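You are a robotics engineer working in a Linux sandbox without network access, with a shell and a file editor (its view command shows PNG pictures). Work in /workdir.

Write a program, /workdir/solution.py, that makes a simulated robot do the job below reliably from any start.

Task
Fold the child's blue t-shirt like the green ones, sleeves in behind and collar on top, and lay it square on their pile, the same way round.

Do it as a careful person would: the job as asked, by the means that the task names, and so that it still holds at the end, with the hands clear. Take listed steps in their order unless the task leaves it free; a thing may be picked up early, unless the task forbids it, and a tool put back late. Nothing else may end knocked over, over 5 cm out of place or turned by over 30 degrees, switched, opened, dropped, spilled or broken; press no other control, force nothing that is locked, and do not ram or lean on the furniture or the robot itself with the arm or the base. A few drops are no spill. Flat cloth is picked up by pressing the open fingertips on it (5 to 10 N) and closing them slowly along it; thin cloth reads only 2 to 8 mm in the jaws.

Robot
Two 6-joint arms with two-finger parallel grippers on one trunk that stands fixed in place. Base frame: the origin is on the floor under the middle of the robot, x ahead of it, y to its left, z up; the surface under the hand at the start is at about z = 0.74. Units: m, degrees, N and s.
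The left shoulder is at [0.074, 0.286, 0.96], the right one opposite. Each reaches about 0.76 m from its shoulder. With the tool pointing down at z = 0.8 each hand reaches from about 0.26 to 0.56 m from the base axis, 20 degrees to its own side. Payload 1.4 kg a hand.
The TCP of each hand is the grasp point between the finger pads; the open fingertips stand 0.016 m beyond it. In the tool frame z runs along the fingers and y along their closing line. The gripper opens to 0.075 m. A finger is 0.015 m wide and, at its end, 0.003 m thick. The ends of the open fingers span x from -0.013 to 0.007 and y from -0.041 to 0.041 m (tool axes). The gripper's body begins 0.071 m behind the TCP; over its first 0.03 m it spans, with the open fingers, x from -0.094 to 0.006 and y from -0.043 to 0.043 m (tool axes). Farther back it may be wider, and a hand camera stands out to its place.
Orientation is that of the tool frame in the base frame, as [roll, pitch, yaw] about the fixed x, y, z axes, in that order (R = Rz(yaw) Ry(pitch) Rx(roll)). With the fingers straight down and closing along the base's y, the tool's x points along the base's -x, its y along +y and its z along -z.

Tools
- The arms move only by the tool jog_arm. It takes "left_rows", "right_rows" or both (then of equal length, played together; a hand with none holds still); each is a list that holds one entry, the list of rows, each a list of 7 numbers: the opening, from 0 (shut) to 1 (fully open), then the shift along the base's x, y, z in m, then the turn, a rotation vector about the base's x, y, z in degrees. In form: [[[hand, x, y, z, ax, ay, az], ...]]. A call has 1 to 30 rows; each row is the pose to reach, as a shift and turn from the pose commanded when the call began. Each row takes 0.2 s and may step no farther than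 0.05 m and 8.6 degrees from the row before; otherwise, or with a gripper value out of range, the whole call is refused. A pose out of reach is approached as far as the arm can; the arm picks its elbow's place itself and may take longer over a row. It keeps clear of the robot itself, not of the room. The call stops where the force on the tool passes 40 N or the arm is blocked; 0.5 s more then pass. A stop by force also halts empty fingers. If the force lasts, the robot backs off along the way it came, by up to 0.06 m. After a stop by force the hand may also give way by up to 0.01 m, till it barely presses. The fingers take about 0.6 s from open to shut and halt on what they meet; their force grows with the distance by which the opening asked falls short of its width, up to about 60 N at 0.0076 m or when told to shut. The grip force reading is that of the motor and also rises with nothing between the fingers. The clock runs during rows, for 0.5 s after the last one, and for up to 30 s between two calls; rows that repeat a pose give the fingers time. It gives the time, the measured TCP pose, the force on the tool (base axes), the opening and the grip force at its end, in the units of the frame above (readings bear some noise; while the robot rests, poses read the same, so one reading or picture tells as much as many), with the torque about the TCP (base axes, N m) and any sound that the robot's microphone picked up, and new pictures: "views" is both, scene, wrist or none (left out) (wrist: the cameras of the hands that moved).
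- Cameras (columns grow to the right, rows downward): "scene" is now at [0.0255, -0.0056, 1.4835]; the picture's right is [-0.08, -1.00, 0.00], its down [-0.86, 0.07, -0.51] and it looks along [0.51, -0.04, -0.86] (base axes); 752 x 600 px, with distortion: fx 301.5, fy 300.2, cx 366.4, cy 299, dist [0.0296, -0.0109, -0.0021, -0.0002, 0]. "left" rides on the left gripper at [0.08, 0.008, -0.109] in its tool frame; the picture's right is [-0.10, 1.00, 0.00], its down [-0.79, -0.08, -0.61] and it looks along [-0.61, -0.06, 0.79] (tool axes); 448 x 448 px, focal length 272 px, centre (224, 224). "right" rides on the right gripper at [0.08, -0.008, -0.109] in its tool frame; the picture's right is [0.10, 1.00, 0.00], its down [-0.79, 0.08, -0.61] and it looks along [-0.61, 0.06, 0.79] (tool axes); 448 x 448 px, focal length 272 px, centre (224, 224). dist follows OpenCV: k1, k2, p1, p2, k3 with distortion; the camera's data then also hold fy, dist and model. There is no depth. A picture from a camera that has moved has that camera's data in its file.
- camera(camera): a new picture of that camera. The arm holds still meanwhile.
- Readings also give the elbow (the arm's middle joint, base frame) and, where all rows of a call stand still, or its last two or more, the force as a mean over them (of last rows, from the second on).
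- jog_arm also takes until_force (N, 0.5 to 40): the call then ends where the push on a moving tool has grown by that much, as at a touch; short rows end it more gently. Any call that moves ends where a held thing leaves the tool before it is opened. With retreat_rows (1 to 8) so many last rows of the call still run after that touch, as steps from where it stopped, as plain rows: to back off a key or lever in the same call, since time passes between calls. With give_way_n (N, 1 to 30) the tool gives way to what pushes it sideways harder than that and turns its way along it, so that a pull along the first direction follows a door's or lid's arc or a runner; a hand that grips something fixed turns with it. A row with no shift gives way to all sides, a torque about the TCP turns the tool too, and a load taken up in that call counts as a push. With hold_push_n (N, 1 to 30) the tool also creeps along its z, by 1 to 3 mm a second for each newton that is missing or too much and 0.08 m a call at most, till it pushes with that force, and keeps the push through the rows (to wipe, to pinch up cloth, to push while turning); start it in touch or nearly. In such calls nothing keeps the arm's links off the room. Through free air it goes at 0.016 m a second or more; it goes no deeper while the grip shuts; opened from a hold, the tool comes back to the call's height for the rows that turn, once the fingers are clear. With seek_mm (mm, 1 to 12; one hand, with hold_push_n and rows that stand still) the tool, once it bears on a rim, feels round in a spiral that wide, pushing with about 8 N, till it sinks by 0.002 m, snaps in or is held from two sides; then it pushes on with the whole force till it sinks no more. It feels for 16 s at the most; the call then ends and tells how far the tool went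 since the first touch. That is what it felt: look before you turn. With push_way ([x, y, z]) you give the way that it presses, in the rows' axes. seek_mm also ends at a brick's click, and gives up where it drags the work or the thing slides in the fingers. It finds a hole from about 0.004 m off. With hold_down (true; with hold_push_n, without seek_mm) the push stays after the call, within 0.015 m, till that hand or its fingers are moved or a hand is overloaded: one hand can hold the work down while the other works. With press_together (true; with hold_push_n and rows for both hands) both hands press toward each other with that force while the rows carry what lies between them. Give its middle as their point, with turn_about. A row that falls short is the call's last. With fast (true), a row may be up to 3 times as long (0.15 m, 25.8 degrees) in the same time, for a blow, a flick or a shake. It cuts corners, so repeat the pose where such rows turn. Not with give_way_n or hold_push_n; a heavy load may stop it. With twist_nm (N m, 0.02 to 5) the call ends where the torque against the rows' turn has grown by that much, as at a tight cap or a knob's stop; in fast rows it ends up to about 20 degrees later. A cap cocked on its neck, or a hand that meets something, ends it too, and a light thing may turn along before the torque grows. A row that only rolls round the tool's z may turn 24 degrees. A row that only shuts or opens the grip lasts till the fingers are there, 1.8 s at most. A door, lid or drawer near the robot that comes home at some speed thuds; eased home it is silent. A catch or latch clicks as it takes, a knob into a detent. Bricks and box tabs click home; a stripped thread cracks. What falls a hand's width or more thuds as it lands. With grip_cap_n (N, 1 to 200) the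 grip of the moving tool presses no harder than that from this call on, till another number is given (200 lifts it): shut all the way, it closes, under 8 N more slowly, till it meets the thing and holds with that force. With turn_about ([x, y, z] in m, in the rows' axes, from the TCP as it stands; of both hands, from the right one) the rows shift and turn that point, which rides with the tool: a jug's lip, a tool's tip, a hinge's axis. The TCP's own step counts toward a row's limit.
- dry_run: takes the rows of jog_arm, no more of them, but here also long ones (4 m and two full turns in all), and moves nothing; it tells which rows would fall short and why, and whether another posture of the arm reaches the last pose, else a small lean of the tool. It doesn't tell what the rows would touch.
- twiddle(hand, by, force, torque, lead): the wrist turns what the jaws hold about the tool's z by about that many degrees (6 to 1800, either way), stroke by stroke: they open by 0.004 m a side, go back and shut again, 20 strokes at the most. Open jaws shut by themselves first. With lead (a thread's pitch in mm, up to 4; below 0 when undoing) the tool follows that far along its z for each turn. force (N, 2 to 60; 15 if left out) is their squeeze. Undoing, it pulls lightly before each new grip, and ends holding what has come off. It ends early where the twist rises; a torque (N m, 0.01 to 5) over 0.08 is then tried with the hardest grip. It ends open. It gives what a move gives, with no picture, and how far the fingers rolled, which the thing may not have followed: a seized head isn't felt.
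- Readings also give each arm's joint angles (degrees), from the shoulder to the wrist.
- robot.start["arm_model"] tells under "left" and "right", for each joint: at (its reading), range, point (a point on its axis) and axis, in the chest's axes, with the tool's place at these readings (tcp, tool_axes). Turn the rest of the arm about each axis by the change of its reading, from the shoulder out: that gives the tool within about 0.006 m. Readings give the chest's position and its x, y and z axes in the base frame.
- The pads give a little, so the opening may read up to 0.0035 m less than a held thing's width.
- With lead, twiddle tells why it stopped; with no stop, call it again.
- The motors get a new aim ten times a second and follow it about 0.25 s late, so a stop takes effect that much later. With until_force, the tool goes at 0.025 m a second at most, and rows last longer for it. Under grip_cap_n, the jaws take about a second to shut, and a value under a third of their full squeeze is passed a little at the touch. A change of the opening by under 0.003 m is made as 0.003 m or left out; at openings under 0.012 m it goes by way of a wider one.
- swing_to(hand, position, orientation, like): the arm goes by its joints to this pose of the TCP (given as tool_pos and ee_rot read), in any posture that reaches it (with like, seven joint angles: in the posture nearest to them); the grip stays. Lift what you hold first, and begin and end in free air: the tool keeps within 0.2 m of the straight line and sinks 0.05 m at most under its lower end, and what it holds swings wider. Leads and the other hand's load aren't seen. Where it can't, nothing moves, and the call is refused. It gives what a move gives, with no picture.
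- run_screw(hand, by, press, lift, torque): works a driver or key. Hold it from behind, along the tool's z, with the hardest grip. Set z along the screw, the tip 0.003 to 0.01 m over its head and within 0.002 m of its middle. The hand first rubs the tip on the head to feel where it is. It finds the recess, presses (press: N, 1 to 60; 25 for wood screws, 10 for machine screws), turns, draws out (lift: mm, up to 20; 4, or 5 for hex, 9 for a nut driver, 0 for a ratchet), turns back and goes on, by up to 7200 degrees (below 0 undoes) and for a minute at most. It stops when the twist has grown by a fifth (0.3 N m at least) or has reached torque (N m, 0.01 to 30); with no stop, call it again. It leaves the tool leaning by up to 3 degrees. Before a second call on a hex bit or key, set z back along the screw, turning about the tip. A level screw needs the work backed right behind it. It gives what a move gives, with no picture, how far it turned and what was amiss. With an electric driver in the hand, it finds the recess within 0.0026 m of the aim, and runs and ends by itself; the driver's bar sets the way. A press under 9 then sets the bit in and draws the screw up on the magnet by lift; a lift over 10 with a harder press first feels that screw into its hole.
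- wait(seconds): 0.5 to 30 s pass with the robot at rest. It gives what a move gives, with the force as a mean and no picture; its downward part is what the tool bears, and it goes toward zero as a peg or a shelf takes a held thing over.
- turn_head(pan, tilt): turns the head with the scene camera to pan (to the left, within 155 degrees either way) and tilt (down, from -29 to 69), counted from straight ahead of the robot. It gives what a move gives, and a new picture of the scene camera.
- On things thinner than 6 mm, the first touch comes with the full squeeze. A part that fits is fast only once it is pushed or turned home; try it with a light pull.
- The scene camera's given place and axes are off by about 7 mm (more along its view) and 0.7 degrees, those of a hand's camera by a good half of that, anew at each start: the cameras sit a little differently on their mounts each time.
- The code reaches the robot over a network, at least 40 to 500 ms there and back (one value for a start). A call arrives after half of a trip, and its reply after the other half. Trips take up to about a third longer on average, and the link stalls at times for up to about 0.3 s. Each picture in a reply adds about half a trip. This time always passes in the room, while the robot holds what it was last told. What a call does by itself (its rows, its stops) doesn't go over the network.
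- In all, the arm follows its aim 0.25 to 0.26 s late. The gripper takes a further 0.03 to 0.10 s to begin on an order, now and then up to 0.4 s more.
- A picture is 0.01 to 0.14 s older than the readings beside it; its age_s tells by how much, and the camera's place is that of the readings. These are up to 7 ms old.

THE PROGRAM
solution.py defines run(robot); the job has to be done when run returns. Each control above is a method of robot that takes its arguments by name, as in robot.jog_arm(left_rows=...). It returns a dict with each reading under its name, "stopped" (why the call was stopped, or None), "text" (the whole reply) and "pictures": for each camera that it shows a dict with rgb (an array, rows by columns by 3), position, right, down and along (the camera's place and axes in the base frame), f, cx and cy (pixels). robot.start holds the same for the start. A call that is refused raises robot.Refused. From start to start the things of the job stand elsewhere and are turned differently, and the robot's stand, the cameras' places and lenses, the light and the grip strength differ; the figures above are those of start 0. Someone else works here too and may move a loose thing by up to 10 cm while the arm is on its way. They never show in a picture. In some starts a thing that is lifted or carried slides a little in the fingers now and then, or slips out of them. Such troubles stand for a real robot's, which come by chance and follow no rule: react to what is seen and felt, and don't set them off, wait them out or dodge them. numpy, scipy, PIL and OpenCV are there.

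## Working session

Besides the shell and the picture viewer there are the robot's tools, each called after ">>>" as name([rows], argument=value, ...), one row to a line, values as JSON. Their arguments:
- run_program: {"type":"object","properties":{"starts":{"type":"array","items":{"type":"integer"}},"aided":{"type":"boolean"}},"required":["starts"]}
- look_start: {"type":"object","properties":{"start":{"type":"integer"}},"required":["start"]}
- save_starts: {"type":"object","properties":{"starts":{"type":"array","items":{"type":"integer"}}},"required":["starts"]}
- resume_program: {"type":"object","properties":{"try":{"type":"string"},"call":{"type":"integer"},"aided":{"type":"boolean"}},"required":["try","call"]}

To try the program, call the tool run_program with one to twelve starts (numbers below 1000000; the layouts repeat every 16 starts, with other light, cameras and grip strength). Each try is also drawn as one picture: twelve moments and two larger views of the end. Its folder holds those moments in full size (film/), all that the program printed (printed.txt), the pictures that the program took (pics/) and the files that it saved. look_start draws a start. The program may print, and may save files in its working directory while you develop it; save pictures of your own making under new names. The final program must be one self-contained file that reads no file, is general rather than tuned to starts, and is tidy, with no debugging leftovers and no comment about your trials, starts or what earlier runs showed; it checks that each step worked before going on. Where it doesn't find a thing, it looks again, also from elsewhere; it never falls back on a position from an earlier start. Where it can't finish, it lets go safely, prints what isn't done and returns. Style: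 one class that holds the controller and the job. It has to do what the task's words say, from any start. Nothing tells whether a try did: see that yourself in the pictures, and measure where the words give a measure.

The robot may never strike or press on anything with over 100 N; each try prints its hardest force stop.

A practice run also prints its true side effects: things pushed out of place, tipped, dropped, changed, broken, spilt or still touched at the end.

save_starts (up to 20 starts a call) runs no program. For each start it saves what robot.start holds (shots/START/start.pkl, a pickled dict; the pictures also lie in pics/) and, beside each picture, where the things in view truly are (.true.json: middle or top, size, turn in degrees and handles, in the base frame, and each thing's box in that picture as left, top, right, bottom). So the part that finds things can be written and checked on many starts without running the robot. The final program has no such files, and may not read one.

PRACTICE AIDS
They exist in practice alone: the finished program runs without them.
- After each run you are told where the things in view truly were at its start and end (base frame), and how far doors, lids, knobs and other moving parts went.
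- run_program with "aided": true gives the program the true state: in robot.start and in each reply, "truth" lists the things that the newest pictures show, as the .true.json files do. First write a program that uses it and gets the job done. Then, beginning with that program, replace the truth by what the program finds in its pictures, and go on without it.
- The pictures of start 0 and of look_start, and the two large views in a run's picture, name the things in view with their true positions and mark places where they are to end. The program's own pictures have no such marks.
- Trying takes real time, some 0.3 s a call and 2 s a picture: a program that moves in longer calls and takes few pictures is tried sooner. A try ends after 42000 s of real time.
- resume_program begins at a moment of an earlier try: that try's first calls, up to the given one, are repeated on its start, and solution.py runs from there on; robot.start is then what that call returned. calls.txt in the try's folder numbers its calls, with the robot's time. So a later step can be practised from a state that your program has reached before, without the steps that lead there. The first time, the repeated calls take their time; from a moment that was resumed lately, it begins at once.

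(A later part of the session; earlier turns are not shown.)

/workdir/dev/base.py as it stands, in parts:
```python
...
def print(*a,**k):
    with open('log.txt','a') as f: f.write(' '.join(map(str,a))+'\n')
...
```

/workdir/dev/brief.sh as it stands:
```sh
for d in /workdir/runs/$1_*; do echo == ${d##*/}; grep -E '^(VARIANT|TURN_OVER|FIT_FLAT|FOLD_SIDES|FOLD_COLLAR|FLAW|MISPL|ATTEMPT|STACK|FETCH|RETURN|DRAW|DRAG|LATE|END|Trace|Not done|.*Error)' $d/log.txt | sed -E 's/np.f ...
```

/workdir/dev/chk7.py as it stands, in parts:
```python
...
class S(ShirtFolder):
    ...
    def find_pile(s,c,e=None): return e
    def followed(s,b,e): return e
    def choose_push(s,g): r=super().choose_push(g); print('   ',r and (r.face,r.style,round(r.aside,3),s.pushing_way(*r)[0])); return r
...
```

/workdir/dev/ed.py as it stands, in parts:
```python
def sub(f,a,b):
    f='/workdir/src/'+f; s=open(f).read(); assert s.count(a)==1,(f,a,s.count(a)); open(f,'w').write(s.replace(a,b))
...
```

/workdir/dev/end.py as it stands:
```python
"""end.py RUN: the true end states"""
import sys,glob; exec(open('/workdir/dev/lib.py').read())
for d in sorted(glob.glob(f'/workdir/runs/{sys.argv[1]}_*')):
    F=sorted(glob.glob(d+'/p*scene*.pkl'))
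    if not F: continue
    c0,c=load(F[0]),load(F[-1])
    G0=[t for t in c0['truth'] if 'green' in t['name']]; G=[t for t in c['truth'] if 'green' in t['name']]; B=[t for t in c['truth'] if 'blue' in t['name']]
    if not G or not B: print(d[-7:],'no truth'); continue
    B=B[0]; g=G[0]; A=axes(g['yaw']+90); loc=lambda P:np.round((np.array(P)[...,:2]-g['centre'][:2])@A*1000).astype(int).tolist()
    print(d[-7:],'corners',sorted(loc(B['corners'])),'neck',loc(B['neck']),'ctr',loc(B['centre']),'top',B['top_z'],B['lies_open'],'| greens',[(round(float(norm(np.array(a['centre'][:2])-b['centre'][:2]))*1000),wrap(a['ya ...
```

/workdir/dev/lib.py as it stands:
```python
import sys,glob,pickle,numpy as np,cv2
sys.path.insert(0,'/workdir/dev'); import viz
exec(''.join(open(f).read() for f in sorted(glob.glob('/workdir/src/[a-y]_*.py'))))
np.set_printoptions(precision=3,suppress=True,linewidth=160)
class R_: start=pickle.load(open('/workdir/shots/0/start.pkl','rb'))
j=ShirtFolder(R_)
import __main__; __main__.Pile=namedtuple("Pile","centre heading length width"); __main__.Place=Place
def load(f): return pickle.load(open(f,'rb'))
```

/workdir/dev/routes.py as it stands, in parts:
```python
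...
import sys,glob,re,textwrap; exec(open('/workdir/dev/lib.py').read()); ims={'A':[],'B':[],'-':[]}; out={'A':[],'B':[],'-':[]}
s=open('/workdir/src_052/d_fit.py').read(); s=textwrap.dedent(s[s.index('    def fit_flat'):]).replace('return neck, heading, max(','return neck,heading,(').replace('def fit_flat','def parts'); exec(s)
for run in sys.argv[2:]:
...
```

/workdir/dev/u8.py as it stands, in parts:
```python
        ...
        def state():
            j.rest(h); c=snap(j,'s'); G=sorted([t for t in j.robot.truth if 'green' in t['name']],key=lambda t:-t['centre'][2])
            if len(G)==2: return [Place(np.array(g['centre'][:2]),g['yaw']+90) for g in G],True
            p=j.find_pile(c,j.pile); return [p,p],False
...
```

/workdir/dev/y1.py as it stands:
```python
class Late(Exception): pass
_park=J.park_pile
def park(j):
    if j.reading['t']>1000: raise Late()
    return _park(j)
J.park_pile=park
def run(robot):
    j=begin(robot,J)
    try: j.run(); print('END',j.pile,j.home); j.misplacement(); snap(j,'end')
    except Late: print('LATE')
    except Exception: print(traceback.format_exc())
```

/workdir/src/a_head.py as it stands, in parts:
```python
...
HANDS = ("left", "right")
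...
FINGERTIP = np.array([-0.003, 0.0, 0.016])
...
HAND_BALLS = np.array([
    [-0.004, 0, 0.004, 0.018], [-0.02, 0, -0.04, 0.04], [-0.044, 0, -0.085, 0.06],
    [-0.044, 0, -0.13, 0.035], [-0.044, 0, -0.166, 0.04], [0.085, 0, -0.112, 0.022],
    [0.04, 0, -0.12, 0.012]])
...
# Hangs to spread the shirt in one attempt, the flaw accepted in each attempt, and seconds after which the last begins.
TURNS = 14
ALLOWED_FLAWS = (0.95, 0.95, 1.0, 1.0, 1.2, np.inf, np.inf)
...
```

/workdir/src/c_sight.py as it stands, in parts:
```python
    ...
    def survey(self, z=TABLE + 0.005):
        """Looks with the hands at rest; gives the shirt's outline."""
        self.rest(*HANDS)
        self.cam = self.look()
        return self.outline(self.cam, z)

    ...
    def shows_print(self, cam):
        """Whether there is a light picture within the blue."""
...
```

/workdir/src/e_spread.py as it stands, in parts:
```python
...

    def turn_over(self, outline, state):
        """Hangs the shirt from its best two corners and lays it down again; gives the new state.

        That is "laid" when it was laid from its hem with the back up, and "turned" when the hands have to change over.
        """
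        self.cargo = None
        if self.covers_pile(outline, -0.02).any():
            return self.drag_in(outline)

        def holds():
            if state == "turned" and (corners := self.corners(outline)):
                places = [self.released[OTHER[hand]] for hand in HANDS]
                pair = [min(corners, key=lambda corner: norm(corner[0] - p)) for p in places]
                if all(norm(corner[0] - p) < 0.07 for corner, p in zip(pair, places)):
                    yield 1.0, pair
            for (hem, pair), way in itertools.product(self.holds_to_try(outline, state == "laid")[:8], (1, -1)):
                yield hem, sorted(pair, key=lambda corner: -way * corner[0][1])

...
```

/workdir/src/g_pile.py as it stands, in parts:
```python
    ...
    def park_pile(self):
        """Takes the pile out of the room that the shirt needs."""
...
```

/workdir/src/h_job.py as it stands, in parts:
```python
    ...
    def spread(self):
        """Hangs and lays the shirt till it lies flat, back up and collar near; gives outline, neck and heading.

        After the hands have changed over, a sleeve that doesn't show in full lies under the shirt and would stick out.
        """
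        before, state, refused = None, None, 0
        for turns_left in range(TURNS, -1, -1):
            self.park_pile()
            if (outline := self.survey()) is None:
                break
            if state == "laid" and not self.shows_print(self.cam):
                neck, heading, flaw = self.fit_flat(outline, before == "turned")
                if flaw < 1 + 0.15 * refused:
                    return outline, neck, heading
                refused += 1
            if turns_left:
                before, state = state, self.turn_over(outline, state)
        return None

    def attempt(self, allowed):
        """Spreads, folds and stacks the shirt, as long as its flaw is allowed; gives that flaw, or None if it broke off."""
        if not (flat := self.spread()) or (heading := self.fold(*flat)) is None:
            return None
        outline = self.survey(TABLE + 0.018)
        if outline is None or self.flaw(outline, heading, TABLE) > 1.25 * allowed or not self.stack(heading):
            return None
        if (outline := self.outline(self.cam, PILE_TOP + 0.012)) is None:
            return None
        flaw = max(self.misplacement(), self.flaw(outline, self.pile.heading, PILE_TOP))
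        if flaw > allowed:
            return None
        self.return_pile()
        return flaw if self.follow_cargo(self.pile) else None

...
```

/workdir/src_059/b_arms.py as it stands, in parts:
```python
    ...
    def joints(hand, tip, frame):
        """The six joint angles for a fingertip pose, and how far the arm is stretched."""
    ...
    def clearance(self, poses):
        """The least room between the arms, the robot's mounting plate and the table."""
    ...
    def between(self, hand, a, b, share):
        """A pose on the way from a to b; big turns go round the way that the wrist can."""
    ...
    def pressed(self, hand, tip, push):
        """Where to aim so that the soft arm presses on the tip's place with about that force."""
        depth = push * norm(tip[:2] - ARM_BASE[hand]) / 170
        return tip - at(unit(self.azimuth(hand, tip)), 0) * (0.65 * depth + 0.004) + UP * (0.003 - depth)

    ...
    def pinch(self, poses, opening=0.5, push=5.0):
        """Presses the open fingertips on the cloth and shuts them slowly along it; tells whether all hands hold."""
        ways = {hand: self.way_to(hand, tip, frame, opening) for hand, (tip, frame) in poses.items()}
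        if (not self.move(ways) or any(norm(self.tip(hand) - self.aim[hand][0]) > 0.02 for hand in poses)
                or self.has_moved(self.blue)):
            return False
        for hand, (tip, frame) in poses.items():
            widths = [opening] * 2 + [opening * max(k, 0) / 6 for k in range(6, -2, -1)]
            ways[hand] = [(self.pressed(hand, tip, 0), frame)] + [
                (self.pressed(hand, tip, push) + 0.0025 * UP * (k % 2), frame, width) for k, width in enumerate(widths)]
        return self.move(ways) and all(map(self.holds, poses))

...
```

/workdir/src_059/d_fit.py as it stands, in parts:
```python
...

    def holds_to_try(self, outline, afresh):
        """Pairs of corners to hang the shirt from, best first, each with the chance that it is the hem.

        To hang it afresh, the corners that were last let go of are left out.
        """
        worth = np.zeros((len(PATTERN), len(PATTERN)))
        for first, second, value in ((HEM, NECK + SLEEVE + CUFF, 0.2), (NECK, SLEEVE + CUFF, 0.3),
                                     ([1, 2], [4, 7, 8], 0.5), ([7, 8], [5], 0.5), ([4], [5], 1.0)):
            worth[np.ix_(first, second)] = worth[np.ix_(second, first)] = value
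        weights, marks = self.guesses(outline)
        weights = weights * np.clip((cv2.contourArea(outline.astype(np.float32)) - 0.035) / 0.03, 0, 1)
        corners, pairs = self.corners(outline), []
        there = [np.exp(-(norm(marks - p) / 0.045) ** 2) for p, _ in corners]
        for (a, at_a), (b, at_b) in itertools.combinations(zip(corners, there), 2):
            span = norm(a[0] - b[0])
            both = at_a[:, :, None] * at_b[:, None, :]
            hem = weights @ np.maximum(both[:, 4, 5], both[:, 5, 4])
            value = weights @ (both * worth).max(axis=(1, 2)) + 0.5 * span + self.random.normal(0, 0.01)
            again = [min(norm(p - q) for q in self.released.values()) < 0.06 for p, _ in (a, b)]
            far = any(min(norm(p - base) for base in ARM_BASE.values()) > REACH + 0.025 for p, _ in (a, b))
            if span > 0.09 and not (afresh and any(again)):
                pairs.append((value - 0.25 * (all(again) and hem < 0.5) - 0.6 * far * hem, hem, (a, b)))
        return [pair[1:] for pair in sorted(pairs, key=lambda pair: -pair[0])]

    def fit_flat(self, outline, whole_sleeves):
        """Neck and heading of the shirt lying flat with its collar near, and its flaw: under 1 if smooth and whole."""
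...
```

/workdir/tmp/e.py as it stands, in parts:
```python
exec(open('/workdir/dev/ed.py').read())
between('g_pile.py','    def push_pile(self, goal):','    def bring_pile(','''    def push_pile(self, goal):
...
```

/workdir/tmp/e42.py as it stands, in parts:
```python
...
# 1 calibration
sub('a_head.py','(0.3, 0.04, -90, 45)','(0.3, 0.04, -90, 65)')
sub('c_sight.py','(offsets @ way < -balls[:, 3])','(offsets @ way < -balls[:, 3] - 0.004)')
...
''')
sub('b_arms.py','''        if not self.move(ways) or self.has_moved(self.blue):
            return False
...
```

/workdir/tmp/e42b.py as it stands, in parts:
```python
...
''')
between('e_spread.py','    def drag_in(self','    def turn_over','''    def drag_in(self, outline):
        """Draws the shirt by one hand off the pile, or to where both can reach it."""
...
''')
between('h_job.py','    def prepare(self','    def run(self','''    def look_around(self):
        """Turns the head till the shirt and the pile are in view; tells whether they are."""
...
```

View /workdir/tmp/r.png

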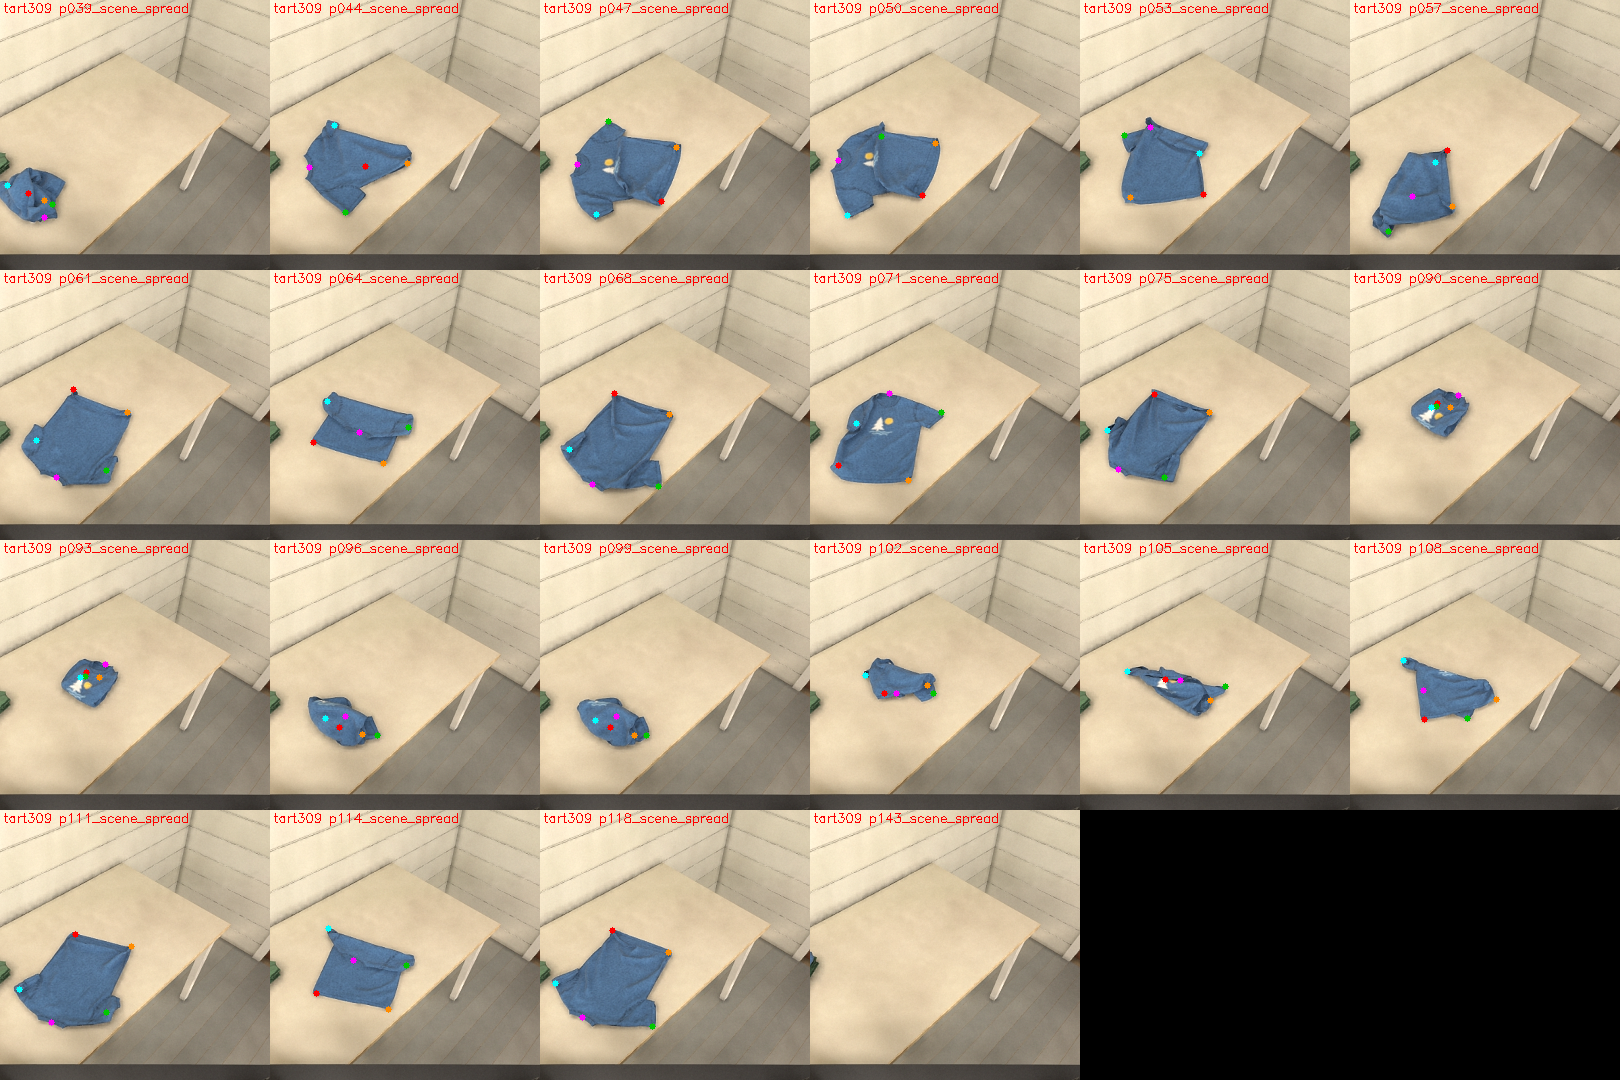

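```bash
cd /workdir; for s in 306 311; do grep -B3 -A3 'limit at' runs/060_start$s/log.txt | sed -E 's/STOP=.*measured one/STOP/' | cut -c1-220; done; cat > /tmp/s.py <<'EOF'
exec(open('/workdir/dev/lib.py').read())
for s,T in ((306,987.4),(311,606.8)):
    f=open(f'/workdir/runs/060_start{s}/state.pkl','rb'); S=[]
    while f.peek(1): S.append(pickle.load(f))
    for t,d in S:
      if T-3<t<T+0.2:
        j.aim=d['aim']; j.joint_error=d['joint_error']
        for h in HANDS:
          tip,fr=d['aim'][h]; print(s,h,round(t,1),tip,'lean',round(np.degrees(np.arccos(-fr[2,2]))),'cam z',round((tip+fr@(HAND_BALLS[5,:3]-FINGERTIP))[2]-tip[2],3),j.joints(h,tip,fr)[0].round(), round(fr[2,1],3),round(j.clearance({}),3))
EOF
python /tmp/s.py; grep -l 'limit at' runs/05*/log.txt
```

```text
   plan [0.377 0.031] [0.8   0.165] False [3, 2] [0.01, 0.055]
   plan [0.629 0.227] [ 0.442 -0.02 ] True [4, 3] [0.052, 0.086]
pinch<hang t=985.8 w=4597 |l [0.628 0.22  0.764] e[-2  3  4] F[-12   0   1] w38.0 |r [ 0.446 -0.007  0.765] e[3 1 5] F[1 1 0] w38.0
pinch<hang t=987.4 w=4603 STOP |l [0.626 0.221 0.748] e[10  2 19] F[-2 -1  0] w38.0 |r [ 0.443 -0.01   0.75 ] e[10  6 19] F[-3 -3  2] w38.0
     > stops so far: 1, the hardest at 40 N
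put_down<hang t=988.8 w=4610 |l [0.623 0.22  0.751] e[-3 -1 -6] F[13  0 -2] w38.0 |r [ 0.44  -0.011  0.754] e[-2 -1 -6] F[3 2 0] w38.0
     > stops so far: 1, the hardest at 40 N
   pic89 truth [[0.414, -0.039, 0.745], [0.396, 0.024, 0.77], [0.529, 0.142, 0.762], [0.495, -0.013, 0.75], [0.569, 0.095, 0.748]] 0.29 0.795 [([0.381, 0.391], 17.0), ([0.382, 0.394], 14.0)]
   plan [0.632 0.103] [0.342 0.033] True [4, 1] [0.063, 0.054]
pinch<hang t=605.2 w=2410 |l [0.623 0.113 0.763] e[2 6 3] F[ 9 -2 -2] w37.2 |r [0.354 0.041 0.762] e[3 1 2] F[-2 -2  1] w37.1
pinch<hang t=606.8 w=2421 STOP |l [0.619 0.115 0.745] e[13  4 17] F[-2  0  1] w37.2 |r [0.354 0.04  0.753] e[11 11 21] F[-3 -3  2] w37.1
     > stops so far: 1, the hardest at 40 N
put_down<hang t=608.1 w=2429 |l [0.618 0.117 0.748] e[-2  2 -7] F[ 8 -2 -3] w37.2 |r [0.351 0.038 0.755] e[-3 -2 -8] F[-1 -1 -1] w37.1
     > stops so far: 1, the hardest at 40 N
306 left 985.8 [0.631 0.217 0.76 ] lean 30 cam z 0.067 [ -4.  71.  41.  49. -24.  51.] -0.0 0.065
runs/052_start133/log.txt
runs/052_start149/log.txt/tmp/s.py:9: RuntimeWarning: invalid value encountered in arccos
  tip,fr=d['aim'][h]; print(s,h,round(t,1),tip,'lean',round(np.degrees(np.arccos(-fr[2,2]))),'cam z',round((tip+fr@(HAND_BALLS[5,:3]-FINGERTIP))[2]-tip[2],3),j.joints(h,tip,fr)[0].round(), round(fr[2,1],3),round(j.clearance({}),3))
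Traceback (most recent call last):
  File "/tmp/s.py", line 9, in <module>
    tip,fr=d['aim'][h]; print(s,h,round(t,1),tip,'lean',round(np.degrees(np.arccos(-fr[2,2]))),'cam z',round((tip+fr@(HAND_BALLS[5,:3]-FINGERTIP))[2]-tip[2],3),j.joints(h,tip,fr)[0].round(), round(fr[2,1],3),round(j.clearance({}),3))
                                                        ~~~~~^^^^^^^^^^^^^^^^^^^^^^^^^^^^^^^^^
ValueError: cannot convert float NaN to integer
```

```bash
cd /workdir; cat > /tmp/e10.py <<'EOF'
exec(open('/workdir/dev/ed.py').read())
sub('b_arms.py','''            ways[hand] = [(self.pressed(hand, tip, 0), frame)] + [
''','''            ways[hand] = [(self.pressed(hand, tip, 0), frame, None, 3), (self.pressed(hand, tip, push / 2), frame)] + [
''')
sub('d_fit.py','def holds_to_try(self, outline, afresh):','def holds_to_try(self, outline, afresh, whim):')
sub('d_fit.py','the corners that were last let go of are left out.','the corners that were last let go of are left out. The whim shuffles their order.')
sub('d_fit.py','self.random.normal(0, 0.01)','self.random.normal(0, whim)')
sub('e_spread.py','def turn_over(self, outline, state):','def turn_over(self, outline, state, whim):')
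sub('e_spread.py','state == "laid")[:8]','state == "laid", whim)[:8]')
between('h_job.py','''        After the hands have changed''','    def attempt(','''        After the hands have changed over, a sleeve that doesn't show in full lies under the shirt and would stick out.
        The longer the hem isn't caught, the more the choice of corners is left to chance.
        """
        before, state, refused, fruitless = None, None, 0, 0
        for turns_left in range(TURNS, -1, -1):
            self.park_pile()
            if (outline := self.survey()) is None:
                break
            if state == "laid" and not self.shows_print(self.cam):
                neck, heading, flaw = self.fit_flat(outline, before == "turned")
                if flaw < 1 + 0.1 * refused:
                    return outline, neck, heading
                refused += 1
            if turns_left:
                before, state = state, self.turn_over(outline, state, 0.01 + 0.05 * max(fruitless - 4, 0))
                fruitless = 0 if state else fruitless + 1
        return None

''')
sub('a_head.py','TURNS = 14','TURNS = 18')
EOF
python /tmp/e10.py; cp -r src src_061; cat dev/hdr.py dev/y1.py > dev/_e.py; python dev/mk2.py _e.py; python -c "import solution"; sed -i 's/def followed(s,b,e): return e/def follow_cargo(s,e): return e/' dev/chk7.py; python dev/chk7.py 1 5 2 | grep -v BAD
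```

```text
LAYOUT 1 [ 0.322 -0.35 ] 27.300000000000004
 park True
   slide () (array([ 0.351, -0.335]), 27)
 stack True
    (2, Style(facing=180, lean=-10, cost=0.3), np.float64(0.044), 'right')
   push (array([ 0.308, -0.35 ]), 8) 1.0
    (3, Style(facing=180, lean=-10, cost=0.3), np.float64(0.051), 'right')
   push (array([ 0.268, -0.514]), -25) 0.9
    (3, Style(facing=180, lean=-10, cost=0.3), np.float64(0.048), 'right')
   push (array([ 0.144, -0.632]), -58) 1.0
 return True Place(centre=array([ 0.137, -0.625]), heading=-44.0) 119
LAYOUT 5 [0.314 0.27 ] -21.060000000000002
   slide () (array([0.628, 0.434]), 59)
   slide () (array([0.538, 0.602]), -21)
 park True
   slide () (array([0.346, 0.258]), -21)
 stack True
    (3, Style(facing=180, lean=-10, cost=0.3), np.float64(-0.056), 'left')
   push (array([0.353, 0.142]), 18) 3.6
    (1, Style(facing=180, lean=-10, cost=0.3), np.float64(-0.056), 'left')
   push (array([0.334, 0.175]), 33) 4.5
    (3, Style(facing=0, lean=37, cost=0.9), np.float64(-0.026), 'left')
   push (array([ 0.67, -0.06]), 67) 2.5
 return True Place(centre=array([ 0.67, -0.06]), heading=74.0) 123
LAYOUT 2 [0.311 0.   ] -0.0
 park True
   slide () (array([0.345, 0.   ]), 0)
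 stack True
    (3, Style(facing=180, lean=-10, cost=0.3), np.float64(-0.018), 'right')
   push (array([ 0.488, -0.485]), 23) 1.1
 return True Place(centre=array([ 0.497, -0.482]), heading=9.0) 63
```

>>> run_program(starts=[306,321,311,323,324,326,328,332,333,341,337,357], aided=true)

```text
start 306: the program ran to its end; ended at 1022 s after 419 calls; force stops 0; side effects: guest pile was pushed out of place; picture: runs/065_start306/film.png
truly, at the start (base frame, m): blue t-shirt middle [0.554, -0.13, 0.766], its own corners (two of the hem, then the upper outer ends) [[0.568, -0.143, 0.741], [0.559, -0.077, 0.741], [0.553, -0.035, 0.745], [0.586, -0.224, 0.741]], the middle of its top edge [0.599, -0.024, 0.741], 24% lying open; folded green t-shirt middle [0.497, -0.482, 0.771], turned -81.0 degrees; folded green t-shirt middle [0.497, -0.474, 0.75], turned -84.0 degrees
truly, at the end (base frame, m): blue t-shirt middle [0.658, 0.086, 0.754], its own corners (two of the hem, then the upper outer ends) [[0.663, -0.167, 0.745], [0.662, 0.084, 0.776], [0.609, 0.272, 0.757], [0.517, 0.08, 0.742]], the middle of its top edge [0.719, 0.196, 0.745], 38% lying open; folded green t-shirt middle [0.429, -0.396, 0.771], turned -75.0 degrees; folded green t-shirt middle [0.429, -0.386, 0.75], turned -77.0 degrees

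start 321: the program ran to its end; ended at 1034 s after 400 calls; force stops 0; side effects: none; picture: runs/065_start321/film.png
truly, at the start (base frame, m): blue t-shirt middle [0.412, -0.279, 0.766], its own corners (two of the hem, then the upper outer ends) [[0.421, -0.296, 0.741], [0.435, -0.23, 0.741], [0.443, -0.189, 0.745], [0.412, -0.378, 0.741]], the middle of its top edge [0.49, -0.194, 0.741], 24% lying open; folded green t-shirt middle [0.137, -0.625, 0.771], turned -134.0 degrees; folded green t-shirt middle [0.138, -0.622, 0.75], turned -137.0 degrees
truly, at the end (base frame, m): blue t-shirt middle [0.515, -0.287, 0.745], its own corners (two of the hem, then the upper outer ends) [[0.617, -0.03, 0.751], [0.775, -0.282, 0.757], [0.512, -0.468, 0.741], [0.289, -0.157, 0.746]], the middle of its top edge [0.35, -0.407, 0.744], 92% lying open; folded green t-shirt middle [0.137, -0.625, 0.771], turned -134.0 degrees; folded green t-shirt middle [0.138, -0.622, 0.75], turned -137.0 degrees

start 311: the program ran to its end; ended at 547 s after 247 calls; force stops 0; side effects: none; picture: runs/065_start311/film.png
truly, at the start (base frame, m): blue t-shirt middle [0.445, -0.035, 0.766], its own corners (two of the hem, then the upper outer ends) [[0.462, -0.044, 0.741], [0.435, 0.018, 0.741], [0.417, 0.056, 0.745], [0.503, -0.116, 0.741]], the middle of its top edge [0.458, 0.079, 0.741], 24% lying open; folded green t-shirt middle [0.48, -0.357, 0.771], turned -86.0 degrees; folded green t-shirt middle [0.481, -0.352, 0.75], turned -89.0 degrees
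truly, at the end (base frame, m): blue t-shirt middle [0.465, -0.355, 0.795], its own corners (two of the hem, then the upper outer ends) [[0.531, -0.357, 0.793], [0.55, -0.392, 0.797], [0.478, -0.36, 0.789], [0.51, -0.353, 0.798]], the middle of its top edge [0.591, -0.315, 0.787], 31% lying open; folded green t-shirt middle [0.474, -0.356, 0.771], turned -73.0 degrees; folded green t-shirt middle [0.471, -0.349, 0.75], turned -73.0 degrees

start 323: the program ran to its end; ended at 453 s after 226 calls; force stops 0; side effects: none; picture: runs/065_start323/film.png
truly, at the start (base frame, m): blue t-shirt middle [0.488, 0.094, 0.766], its own corners (two of the hem, then the upper outer ends) [[0.507, 0.096, 0.741], [0.452, 0.134, 0.741], [0.418, 0.158, 0.745], [0.579, 0.054, 0.741]], the middle of its top edge [0.441, 0.199, 0.741], 24% lying open; folded green t-shirt middle [0.538, -0.32, 0.771], turned -96.0 degrees; folded green t-shirt middle [0.536, -0.322, 0.75], turned -98.0 degrees
truly, at the end (base frame, m): blue t-shirt middle [0.512, -0.317, 0.795], its own corners (two of the hem, then the upper outer ends) [[0.566, -0.311, 0.79], [0.557, -0.301, 0.8], [0.545, -0.329, 0.79], [0.508, -0.272, 0.79]], the middle of its top edge [0.641, -0.307, 0.782], 31% lying open; folded green t-shirt middle [0.524, -0.32, 0.771], turned -87.0 degrees

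start 324: the program ran to its end; ended at 481 s after 228 calls; force stops 0; side effects: none; picture: runs/065_start324/film.png
truly, at the start (base frame, m): blue t-shirt middle [0.497, 0.095, 0.766], its own corners (two of the hem, then the upper outer ends) [[0.516, 0.095, 0.741], [0.462, 0.136, 0.741], [0.429, 0.161, 0.745], [0.586, 0.051, 0.741]], the middle of its top edge [0.453, 0.201, 0.741], 24% lying open; folded green t-shirt middle [0.49, -0.297, 0.771], turned -93.0 degrees; folded green t-shirt middle [0.488, -0.296, 0.75], turned -96.0 degrees
truly, at the end (base frame, m): blue t-shirt middle [0.478, -0.3, 0.796], its own corners (two of the hem, then the upper outer ends) [[0.523, -0.277, 0.787], [0.509, -0.315, 0.792], [0.515, -0.387, 0.79], [0.505, -0.257, 0.798]], the middle of its top edge [0.61, -0.326, 0.783], 30% lying open

start 326: the program ran to its end; ended at 480 s after 251 calls; force stops 0; side effects: none; picture: runs/065_start326/film.png
truly, at the start (base frame, m): blue t-shirt middle [0.497, -0.086, 0.766], its own corners (two of the hem, then the upper outer ends) [[0.516, -0.085, 0.741], [0.461, -0.046, 0.741], [0.427, -0.022, 0.745], [0.588, -0.126, 0.741]], the middle of its top edge [0.45, 0.019, 0.741], 24% lying open; folded green t-shirt middle [0.505, -0.413, 0.771], turned -108.0 degrees; folded green t-shirt middle [0.503, -0.409, 0.75], turned -110.0 degrees
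truly, at the end (base frame, m): blue t-shirt middle [0.471, -0.414, 0.795], its own corners (two of the hem, then the upper outer ends) [[0.535, -0.447, 0.785], [0.494, -0.469, 0.785], [0.458, -0.48, 0.795], [0.49, -0.448, 0.786]], the middle of its top edge [0.581, -0.474, 0.783], 31% lying open; folded green t-shirt middle [0.488, -0.416, 0.771], turned -117.0 degrees; folded green t-shirt middle [0.485, -0.412, 0.75], turned -118.0 degrees

start 328: the program ran to its end; ended at 985 s after 408 calls; force stops 0; side effects: none; picture: runs/065_start328/film.png
truly, at the start (base frame, m): blue t-shirt middle [0.513, -0.131, 0.766], its own corners (two of the hem, then the upper outer ends) [[0.531, -0.136, 0.741], [0.491, -0.083, 0.741], [0.465, -0.049, 0.745], [0.588, -0.196, 0.741]], the middle of its top edge [0.499, -0.017, 0.741], 24% lying open; folded green t-shirt middle [0.503, -0.494, 0.771], turned -92.0 degrees; folded green t-shirt middle [0.501, -0.493, 0.75], turned -94.0 degrees
truly, at the end (base frame, m): blue t-shirt middle [0.47, -0.487, 0.796], its own corners (two of the hem, then the upper outer ends) [[0.543, -0.489, 0.792], [0.527, -0.507, 0.8], [0.467, -0.535, 0.791], [0.495, -0.543, 0.801]], the middle of its top edge [0.586, -0.516, 0.783], 28% lying open; folded green t-shirt middle [0.481, -0.49, 0.771], turned -107.0 degrees; folded green t-shirt middle [0.483, -0.493, 0.75], turned -106.0 degrees

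start 332: the program ran to its end; ended at 384 s after 199 calls; force stops 0; side effects: none; picture: runs/065_start332/film.png
truly, at the start (base frame, m): blue t-shirt middle [0.433, -0.046, 0.766], its own corners (two of the hem, then the upper outer ends) [[0.452, -0.049, 0.741], [0.407, 0.0, 0.741], [0.378, 0.031, 0.745], [0.513, -0.105, 0.741]], the middle of its top edge [0.409, 0.066, 0.741], 24% lying open; folded green t-shirt middle [0.536, -0.441, 0.771], turned -117.0 degrees; folded green t-shirt middle [0.534, -0.432, 0.75], turned -120.0 degrees
truly, at the end (base frame, m): blue t-shirt middle [0.502, -0.446, 0.795], its own corners (two of the hem, then the upper outer ends) [[0.552, -0.464, 0.789], [0.555, -0.469, 0.798], [0.502, -0.508, 0.791], [0.515, -0.501, 0.804]], the middle of its top edge [0.627, -0.473, 0.783], 30% lying open; folded green t-shirt middle [0.518, -0.443, 0.771], turned -102.0 degrees; folded green t-shirt middle [0.519, -0.447, 0.75], turned -101.0 degrees

start 333: the program ran to its end; ended at 444 s after 233 calls; force stops 0; side effects: none; picture: runs/065_start333/film.png
truly, at the start (base frame, m): blue t-shirt middle [0.435, 0.222, 0.766], its own corners (two of the hem, then the upper outer ends) [[0.451, 0.21, 0.741], [0.434, 0.275, 0.741], [0.423, 0.316, 0.745], [0.478, 0.132, 0.741]], the middle of its top edge [0.467, 0.332, 0.741], 24% lying open; folded green t-shirt middle [0.538, -0.224, 0.771], turned -66.0 degrees; folded green t-shirt middle [0.536, -0.222, 0.75], turned -69.0 degrees
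truly, at the end (base frame, m): blue t-shirt middle [0.526, -0.255, 0.795], its own corners (two of the hem, then the upper outer ends) [[0.577, -0.229, 0.792], [0.562, -0.23, 0.796], [0.605, -0.273, 0.788], [0.506, -0.226, 0.79]], the middle of its top edge [0.638, -0.186, 0.783], 30% lying open

start 341: the program ran to its end; ended at 1032 s after 434 calls; force stops 0; side effects: guest pile was pushed out of place; picture: runs/065_start341/film.png
truly, at the start (base frame, m): blue t-shirt middle [0.461, 0.237, 0.766], its own corners (two of the hem, then the upper outer ends) [[0.477, 0.247, 0.741], [0.411, 0.257, 0.741], [0.369, 0.263, 0.745], [0.56, 0.242, 0.741]], the middle of its top edge [0.372, 0.31, 0.741], 24% lying open
truly, at the end (base frame, m): blue t-shirt middle [0.412, 0.218, 0.752], its own corners (two of the hem, then the upper outer ends) [[0.615, 0.12, 0.749], [0.348, 0.101, 0.755], [0.236, 0.263, 0.741], [0.547, 0.155, 0.751]], the middle of its top edge [0.369, 0.197, 0.743], 48% lying open; folded green t-shirt middle [0.542, 0.584, 0.771], turned -97.0 degrees; folded green t-shirt middle [0.538, 0.583, 0.75], turned -96.0 degrees

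start 337: the program ran to its end; ended at 586 s after 292 calls; force stops 0; side effects: none; picture: runs/065_start337/film.png
truly, at the start (base frame, m): blue t-shirt middle [0.412, -0.279, 0.766], its own corners (two of the hem, then the upper outer ends) [[0.421, -0.296, 0.741], [0.435, -0.23, 0.741], [0.443, -0.189, 0.745], [0.412, -0.378, 0.741]], the middle of its top edge [0.49, -0.194, 0.741], 24% lying open; folded green t-shirt middle [0.137, -0.625, 0.771], turned -134.0 degrees; folded green t-shirt middle [0.138, -0.622, 0.75], turned -137.0 degrees
truly, at the end (base frame, m): blue t-shirt middle [0.133, -0.606, 0.796], its own corners (two of the hem, then the upper outer ends) [[0.146, -0.637, 0.798], [0.125, -0.679, 0.796], [0.109, -0.656, 0.798], [0.229, -0.595, 0.783]], the middle of its top edge [0.193, -0.723, 0.778], 29% lying open; folded green t-shirt middle [0.14, -0.613, 0.771], turned -143.0 degrees; folded green t-shirt middle [0.147, -0.617, 0.75], turned -142.0 degrees

start 357: the program ran to its end; ended at 600 s after 287 calls; force stops 0; side effects: none; picture: runs/065_start357/film.png
truly, at the start (base frame, m): blue t-shirt middle [0.461, 0.237, 0.766], its own corners (two of the hem, then the upper outer ends) [[0.477, 0.247, 0.741], [0.411, 0.257, 0.741], [0.369, 0.263, 0.745], [0.56, 0.242, 0.741]], the middle of its top edge [0.372, 0.31, 0.741], 24% lying open; folded green t-shirt middle [0.667, -0.056, 0.771], turned -16.0 degrees
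truly, at the end (base frame, m): blue t-shirt middle [0.683, -0.048, 0.798], its own corners (two of the hem, then the upper outer ends) [[0.693, 0.012, 0.788], [0.7, 0.003, 0.793], [0.69, -0.021, 0.802], [0.653, -0.046, 0.806]], the middle of its top edge [0.735, 0.071, 0.785], 28% lying open
```

```bash
cd /workdir; ls runs | grep '^06' | cut -c1-3 | uniq -c; bash dev/brief.sh 065; python dev/end.py 065; python dev/parts.py 065
```

```text
     12 060
     12 065
== 065_start306
. turned laid [1.27] . . . laid [1.04] FOLD_SIDES (324, 2) FOLD_COLLAR 3.76 FLAW 1.15 FETCH_PILE True DRAW_ON True STACK True MIS 1.26 FLAW 1.26 ATTEMPT None DRAG_IN None . . DRAG_IN None . . . laid [1.20] . laid [1.02] FOLD_SIDES (335, 2) FOLD_COLLAR 1.12 FLAW 0.90 FETCH_PILE True DRAW_ON True STACK True MIS 0.59 FLAW 1.10 ATTEMPT None DRAG_IN None . . . . LATE 

== 065_start311
. turned laid [1.91] . laid [3.19] . . . laid [0.87] FOLD_SIDES (336, 2) FOLD_COLLAR 2.38 FLAW 0.74 FETCH_PILE True DRAW_ON True STACK True MIS 0.78 FLAW 0.73 RETURN_PILE True ATTEMPT 0.78 RETURN_PILE True END Place(centre=([ 0.47, -0.35]), heading=18.34) Place(centre=([ 0.47, -0.35]), heading=3.34) MIS 0.87 

== 065_start321
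. turned laid [2.73] . . laid [1.71] . . . . . . turned laid [2.24] turned laid [1.59] . laid [1.55] ATTEMPT None . laid [1.22] . laid LATE 

== 065_start323
. . turned laid [1.54] . laid [0.61] FOLD_SIDES (354, 2) FOLD_COLLAR -2.52 FLAW 0.68 FETCH_PILE True DRAW_ON True STACK True MIS 0.34 FLAW 0.64 RETURN_PILE True ATTEMPT 0.64 RETURN_PILE True END Place(centre=([ 0.51, -0.31]), heading=4.68) Place(centre=([ 0.53, -0.32]), heading=-6.41) MIS 0.40 

== 065_start324
. turned laid [2.19] . laid [0.62] FOLD_SIDES (360, 2) FOLD_COLLAR -0.84 FLAW 1.08 FETCH_PILE True DRAW_ON True STACK True MIS 0.71 FLAW 0.63 RETURN_PILE True ATTEMPT 0.71 RETURN_PILE True END Place(centre=([ 0.49, -0.29 ]), heading=-4.62) Place(centre=([ 0.49 , -0.29]), heading=-2.30) MIS 0.71 

== 065_start326
. . . laid [0.67] FOLD_SIDES (357, 2) FOLD_COLLAR 0.64 FLAW 0.76 FETCH_PILE True DRAW_ON True STACK True MIS 0.54 FLAW 0.85 RETURN_PILE True ATTEMPT 0.85 RETURN_PILE True END Place(centre=([ 0.48, -0.40]), heading=-25.81) Place(centre=([ 0.50, -0.40]), heading=-16.58) MIS 0.34 

== 065_start328
. . turned laid [2.27] . laid [2.52] . laid [0.66] FOLD_SIDES (424, 2) FOLD_COLLAR 3.28 FLAW 0.88 FETCH_PILE True DRAW_ON True STACK True MIS 0.95 FLAW 0.65 ATTEMPT None DRAG_IN None . . . . turned laid [0.46] FOLD_SIDES (428, 2) FOLD_COLLAR 1.56 FLAW 0.70 FETCH_PILE True DRAW_ON True STACK True MIS 0.27 FLAW 0.60 RETURN_PILE True ATTEMPT 0.60 RETURN_PILE True END Place(centre=([ 0.47, -0.49]), heading=-14.02) Place(centre=([ 0.50, -0.49]), heading=-3.02) MIS 0.26 

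== 065_start332
. turned laid [0.60] FOLD_SIDES (431, 2) FOLD_COLLAR 0.28 FLAW 0.72 FETCH_PILE True DRAW_ON True STACK True MIS 0.29 FLAW 0.85 RETURN_PILE True ATTEMPT 0.85 RETURN_PILE True END Place(centre=([ 0.51, -0.43]), heading=-10.69) Place(centre=([ 0.53, -0.43]), heading=-26.39) MIS 0.32 

== 065_start333
. . . laid [0.89] FOLD_SIDES (363, 2) FOLD_COLLAR 0.01 FLAW 0.76 FETCH_PILE True DRAW_ON True STACK True MIS 0.81 FLAW 0.76 RETURN_PILE True ATTEMPT 0.81 RETURN_PILE True END Place(centre=([ 0.53, -0.23]), heading=36.94) Place(centre=([ 0.54 , -0.21]), heading=23.08) MIS 0.81 

== 065_start337
. . turned laid [1.71] . laid [0.65] FOLD_SIDES (327, 2) FOLD_COLLAR 29.86 FLAW 0.90 FETCH_PILE True DRAW_ON True STACK True MIS 0.23 FLAW 0.77 RETURN_PILE True ATTEMPT 0.77 RETURN_PILE True END Place(centre=([ 0.14, -0.61]), heading=-55.00) Place(centre=([ 0.14, -0.61]), heading=-45.14) MIS 0.30 

== 065_start341
. . laid [1.41] . . . laid [1.76] . laid [0.68] FOLD_SIDES (357, 2) FOLD_COLLAR -19.69 FLAW 0.86 FETCH_PILE True DRAW_ON True STACK True MIS 0.89 FLAW 1.56 ATTEMPT None DRAG_IN None . . . laid [0.73] FOLD_SIDES (362, 2) FOLD_COLLAR -26.96 FLAW 0.73 FETCH_PILE True DRAW_ON True STACK True MIS 1.37 FLAW 1.35 ATTEMPT None DRAG_IN None . DRAG_IN None . . . turned LATE 

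== 065_start357
. . . . . laid [0.66] FOLD_SIDES (306, 2) FOLD_COLLAR -26.60 FLAW 0.97 FETCH_PILE True DRAW_ON True STACK True MIS 0.29 FLAW 0.85 RETURN_PILE True ATTEMPT 0.85 RETURN_PILE True END Place(centre=([ 0.67, -0.02]), heading=69.44) Place(centre=([ 0.66, -0.05]), heading=74.44) MIS 0.71 

tart306 corners [[188, 276], [269, 501], [311, 96], [441, 515]] neck [251, 474] ctr [279, 356] top 0.808 0.37 | greens [(110, 6.0), (111, 7.0)] low [3, 10] -2.0
tart311 corners [[-102, 96], [-92, -100], [101, -87], [103, 104]] neck [124, 5] ctr [-8, 4] top 0.82 0.31 | greens [(6, 13.0), (10, 16.0)] low [-1, 8] 0.0
tart321 no truth
tart323 corners [[-110, 93], [-103, -96], [104, 100], [106, -91]] neck [118, 7] ctr [-12, 4] top 0.817 0.31 | greens [] low [0, 0] 0.0
tart324 no truth
tart326 corners [[-112, -89], [-99, 103], [94, -99], [102, 90]] neck [109, -9] ctr [-16, -6] top 0.818 0.31 | greens [(17, -9.0), (18, -8.0)] low [-4, 2] -1.0
tart328 corners [[-108, 81], [-102, -97], [94, 92], [104, -85]] neck [108, 6] ctr [-11, 0] top 0.818 0.28 | greens [(22, -15.0), (18, -12.0)] low [3, -2] 1.0
tart332 corners [[-109, -95], [-100, 98], [104, -98], [106, 77]] neck [113, -7] ctr [-15, -6] top 0.816 0.3 | greens [(18, 15.0), (21, 19.0)] low [2, -4] 1.0
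tart333 no truth
tart337 corners [[-110, -78], [-101, 95], [99, -106], [111, 74]] neck [120, -24] ctr [-10, -1] top 0.82 0.29 | greens [(12, -9.0), (10, -5.0)] low [7, 3] 1.0
tart341 no truth
tart357 no truth
065_start306 59 table [-9. 10. 10. 17.  2. -1. 37.] 1.15
065_start306 67 pile  [-4. 26.  7. 15. 24. 10. 32.] 1.28
065_start306 108 table [ 6. 20.  9. 18.  3.  0. 28.] 0.98
065_start306 116 pile  [ 4. 23.  5. 12. 10.  3. 34.] 1.15
065_start311 68 table [-18.   9.  10.  15.  -2.   5.  20.] 0.9
065_start311 76 pile  [-2. 12.  3. 10. -2.  6. 23.] 0.73
065_start323 58 table [ 4. 12.  8. 14.  5.  3. 19.] 0.72
065_start323 66 pile  [ 5. 14.  4. 10.  4.  4. 18.] 0.7
065_start324 55 table [ -6.   5.  10.  19. -27.  -5.  28.] 1.17
065_start324 63 pile  [ 5. 11.  5. 12. -7. -6. 20.] 0.63
065_start326 48 table [-11.  10.   9.  15. -10.  -3.  16.] 0.73
065_start326 56 pile  [-6. 16.  4. 10. -2. -1. 15.] 0.81
065_start328 63 table [-10.   5.  12.  15.  -9.   5.  17.] 0.88
065_start328 71 pile  [-4. 10.  5. 12. 15.  8. 16.] 0.65
065_start328 106 table [-13.  -3.   9.  15.   0.   4.  19.] 0.76
065_start328 114 pile  [-9.  3.  8. 12.  2.  2. 19.] 0.6
065_start332 46 table [ 2.  7.  6. 14. -1.  5. 20.] 0.69
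065_start332 54 pile  [ 5.  7.  4. 11.  4.  7. 27.] 0.86
065_start333 50 table [-2. -6.  6. 11.  4. -2. 25.] 0.77
065_start333 58 pile  [ 3.  3.  7. 12.  3. -0. 24.] 0.76
065_start337 65 table [  2.  -4.  13.  16. -15.  -9.  27.] 0.95
065_start337 74 pile  [  3.  -6.   5.  10. -14. -11.  23.] 0.79
065_start341 71 table [-7.  7. 12. 18. -5.  0. 16.] 0.9
065_start341 79 pile  [ -5.  10.  14.  14. -36. -11.  18.] 1.57
065_start341 109 table [ 6. 12.  9. 14. 13.  0. 17.] 0.7
065_start341 117 pile  [ 7. 26. 12. 15. 13.  1. 17.] 1.28
065_start357 70 table [  3.  -5.   4.  14. -19.  15.  20.] 0.84
065_start357 78 pile  [-2. -0.  6. 11. 15. 13. 27.] 0.85
```

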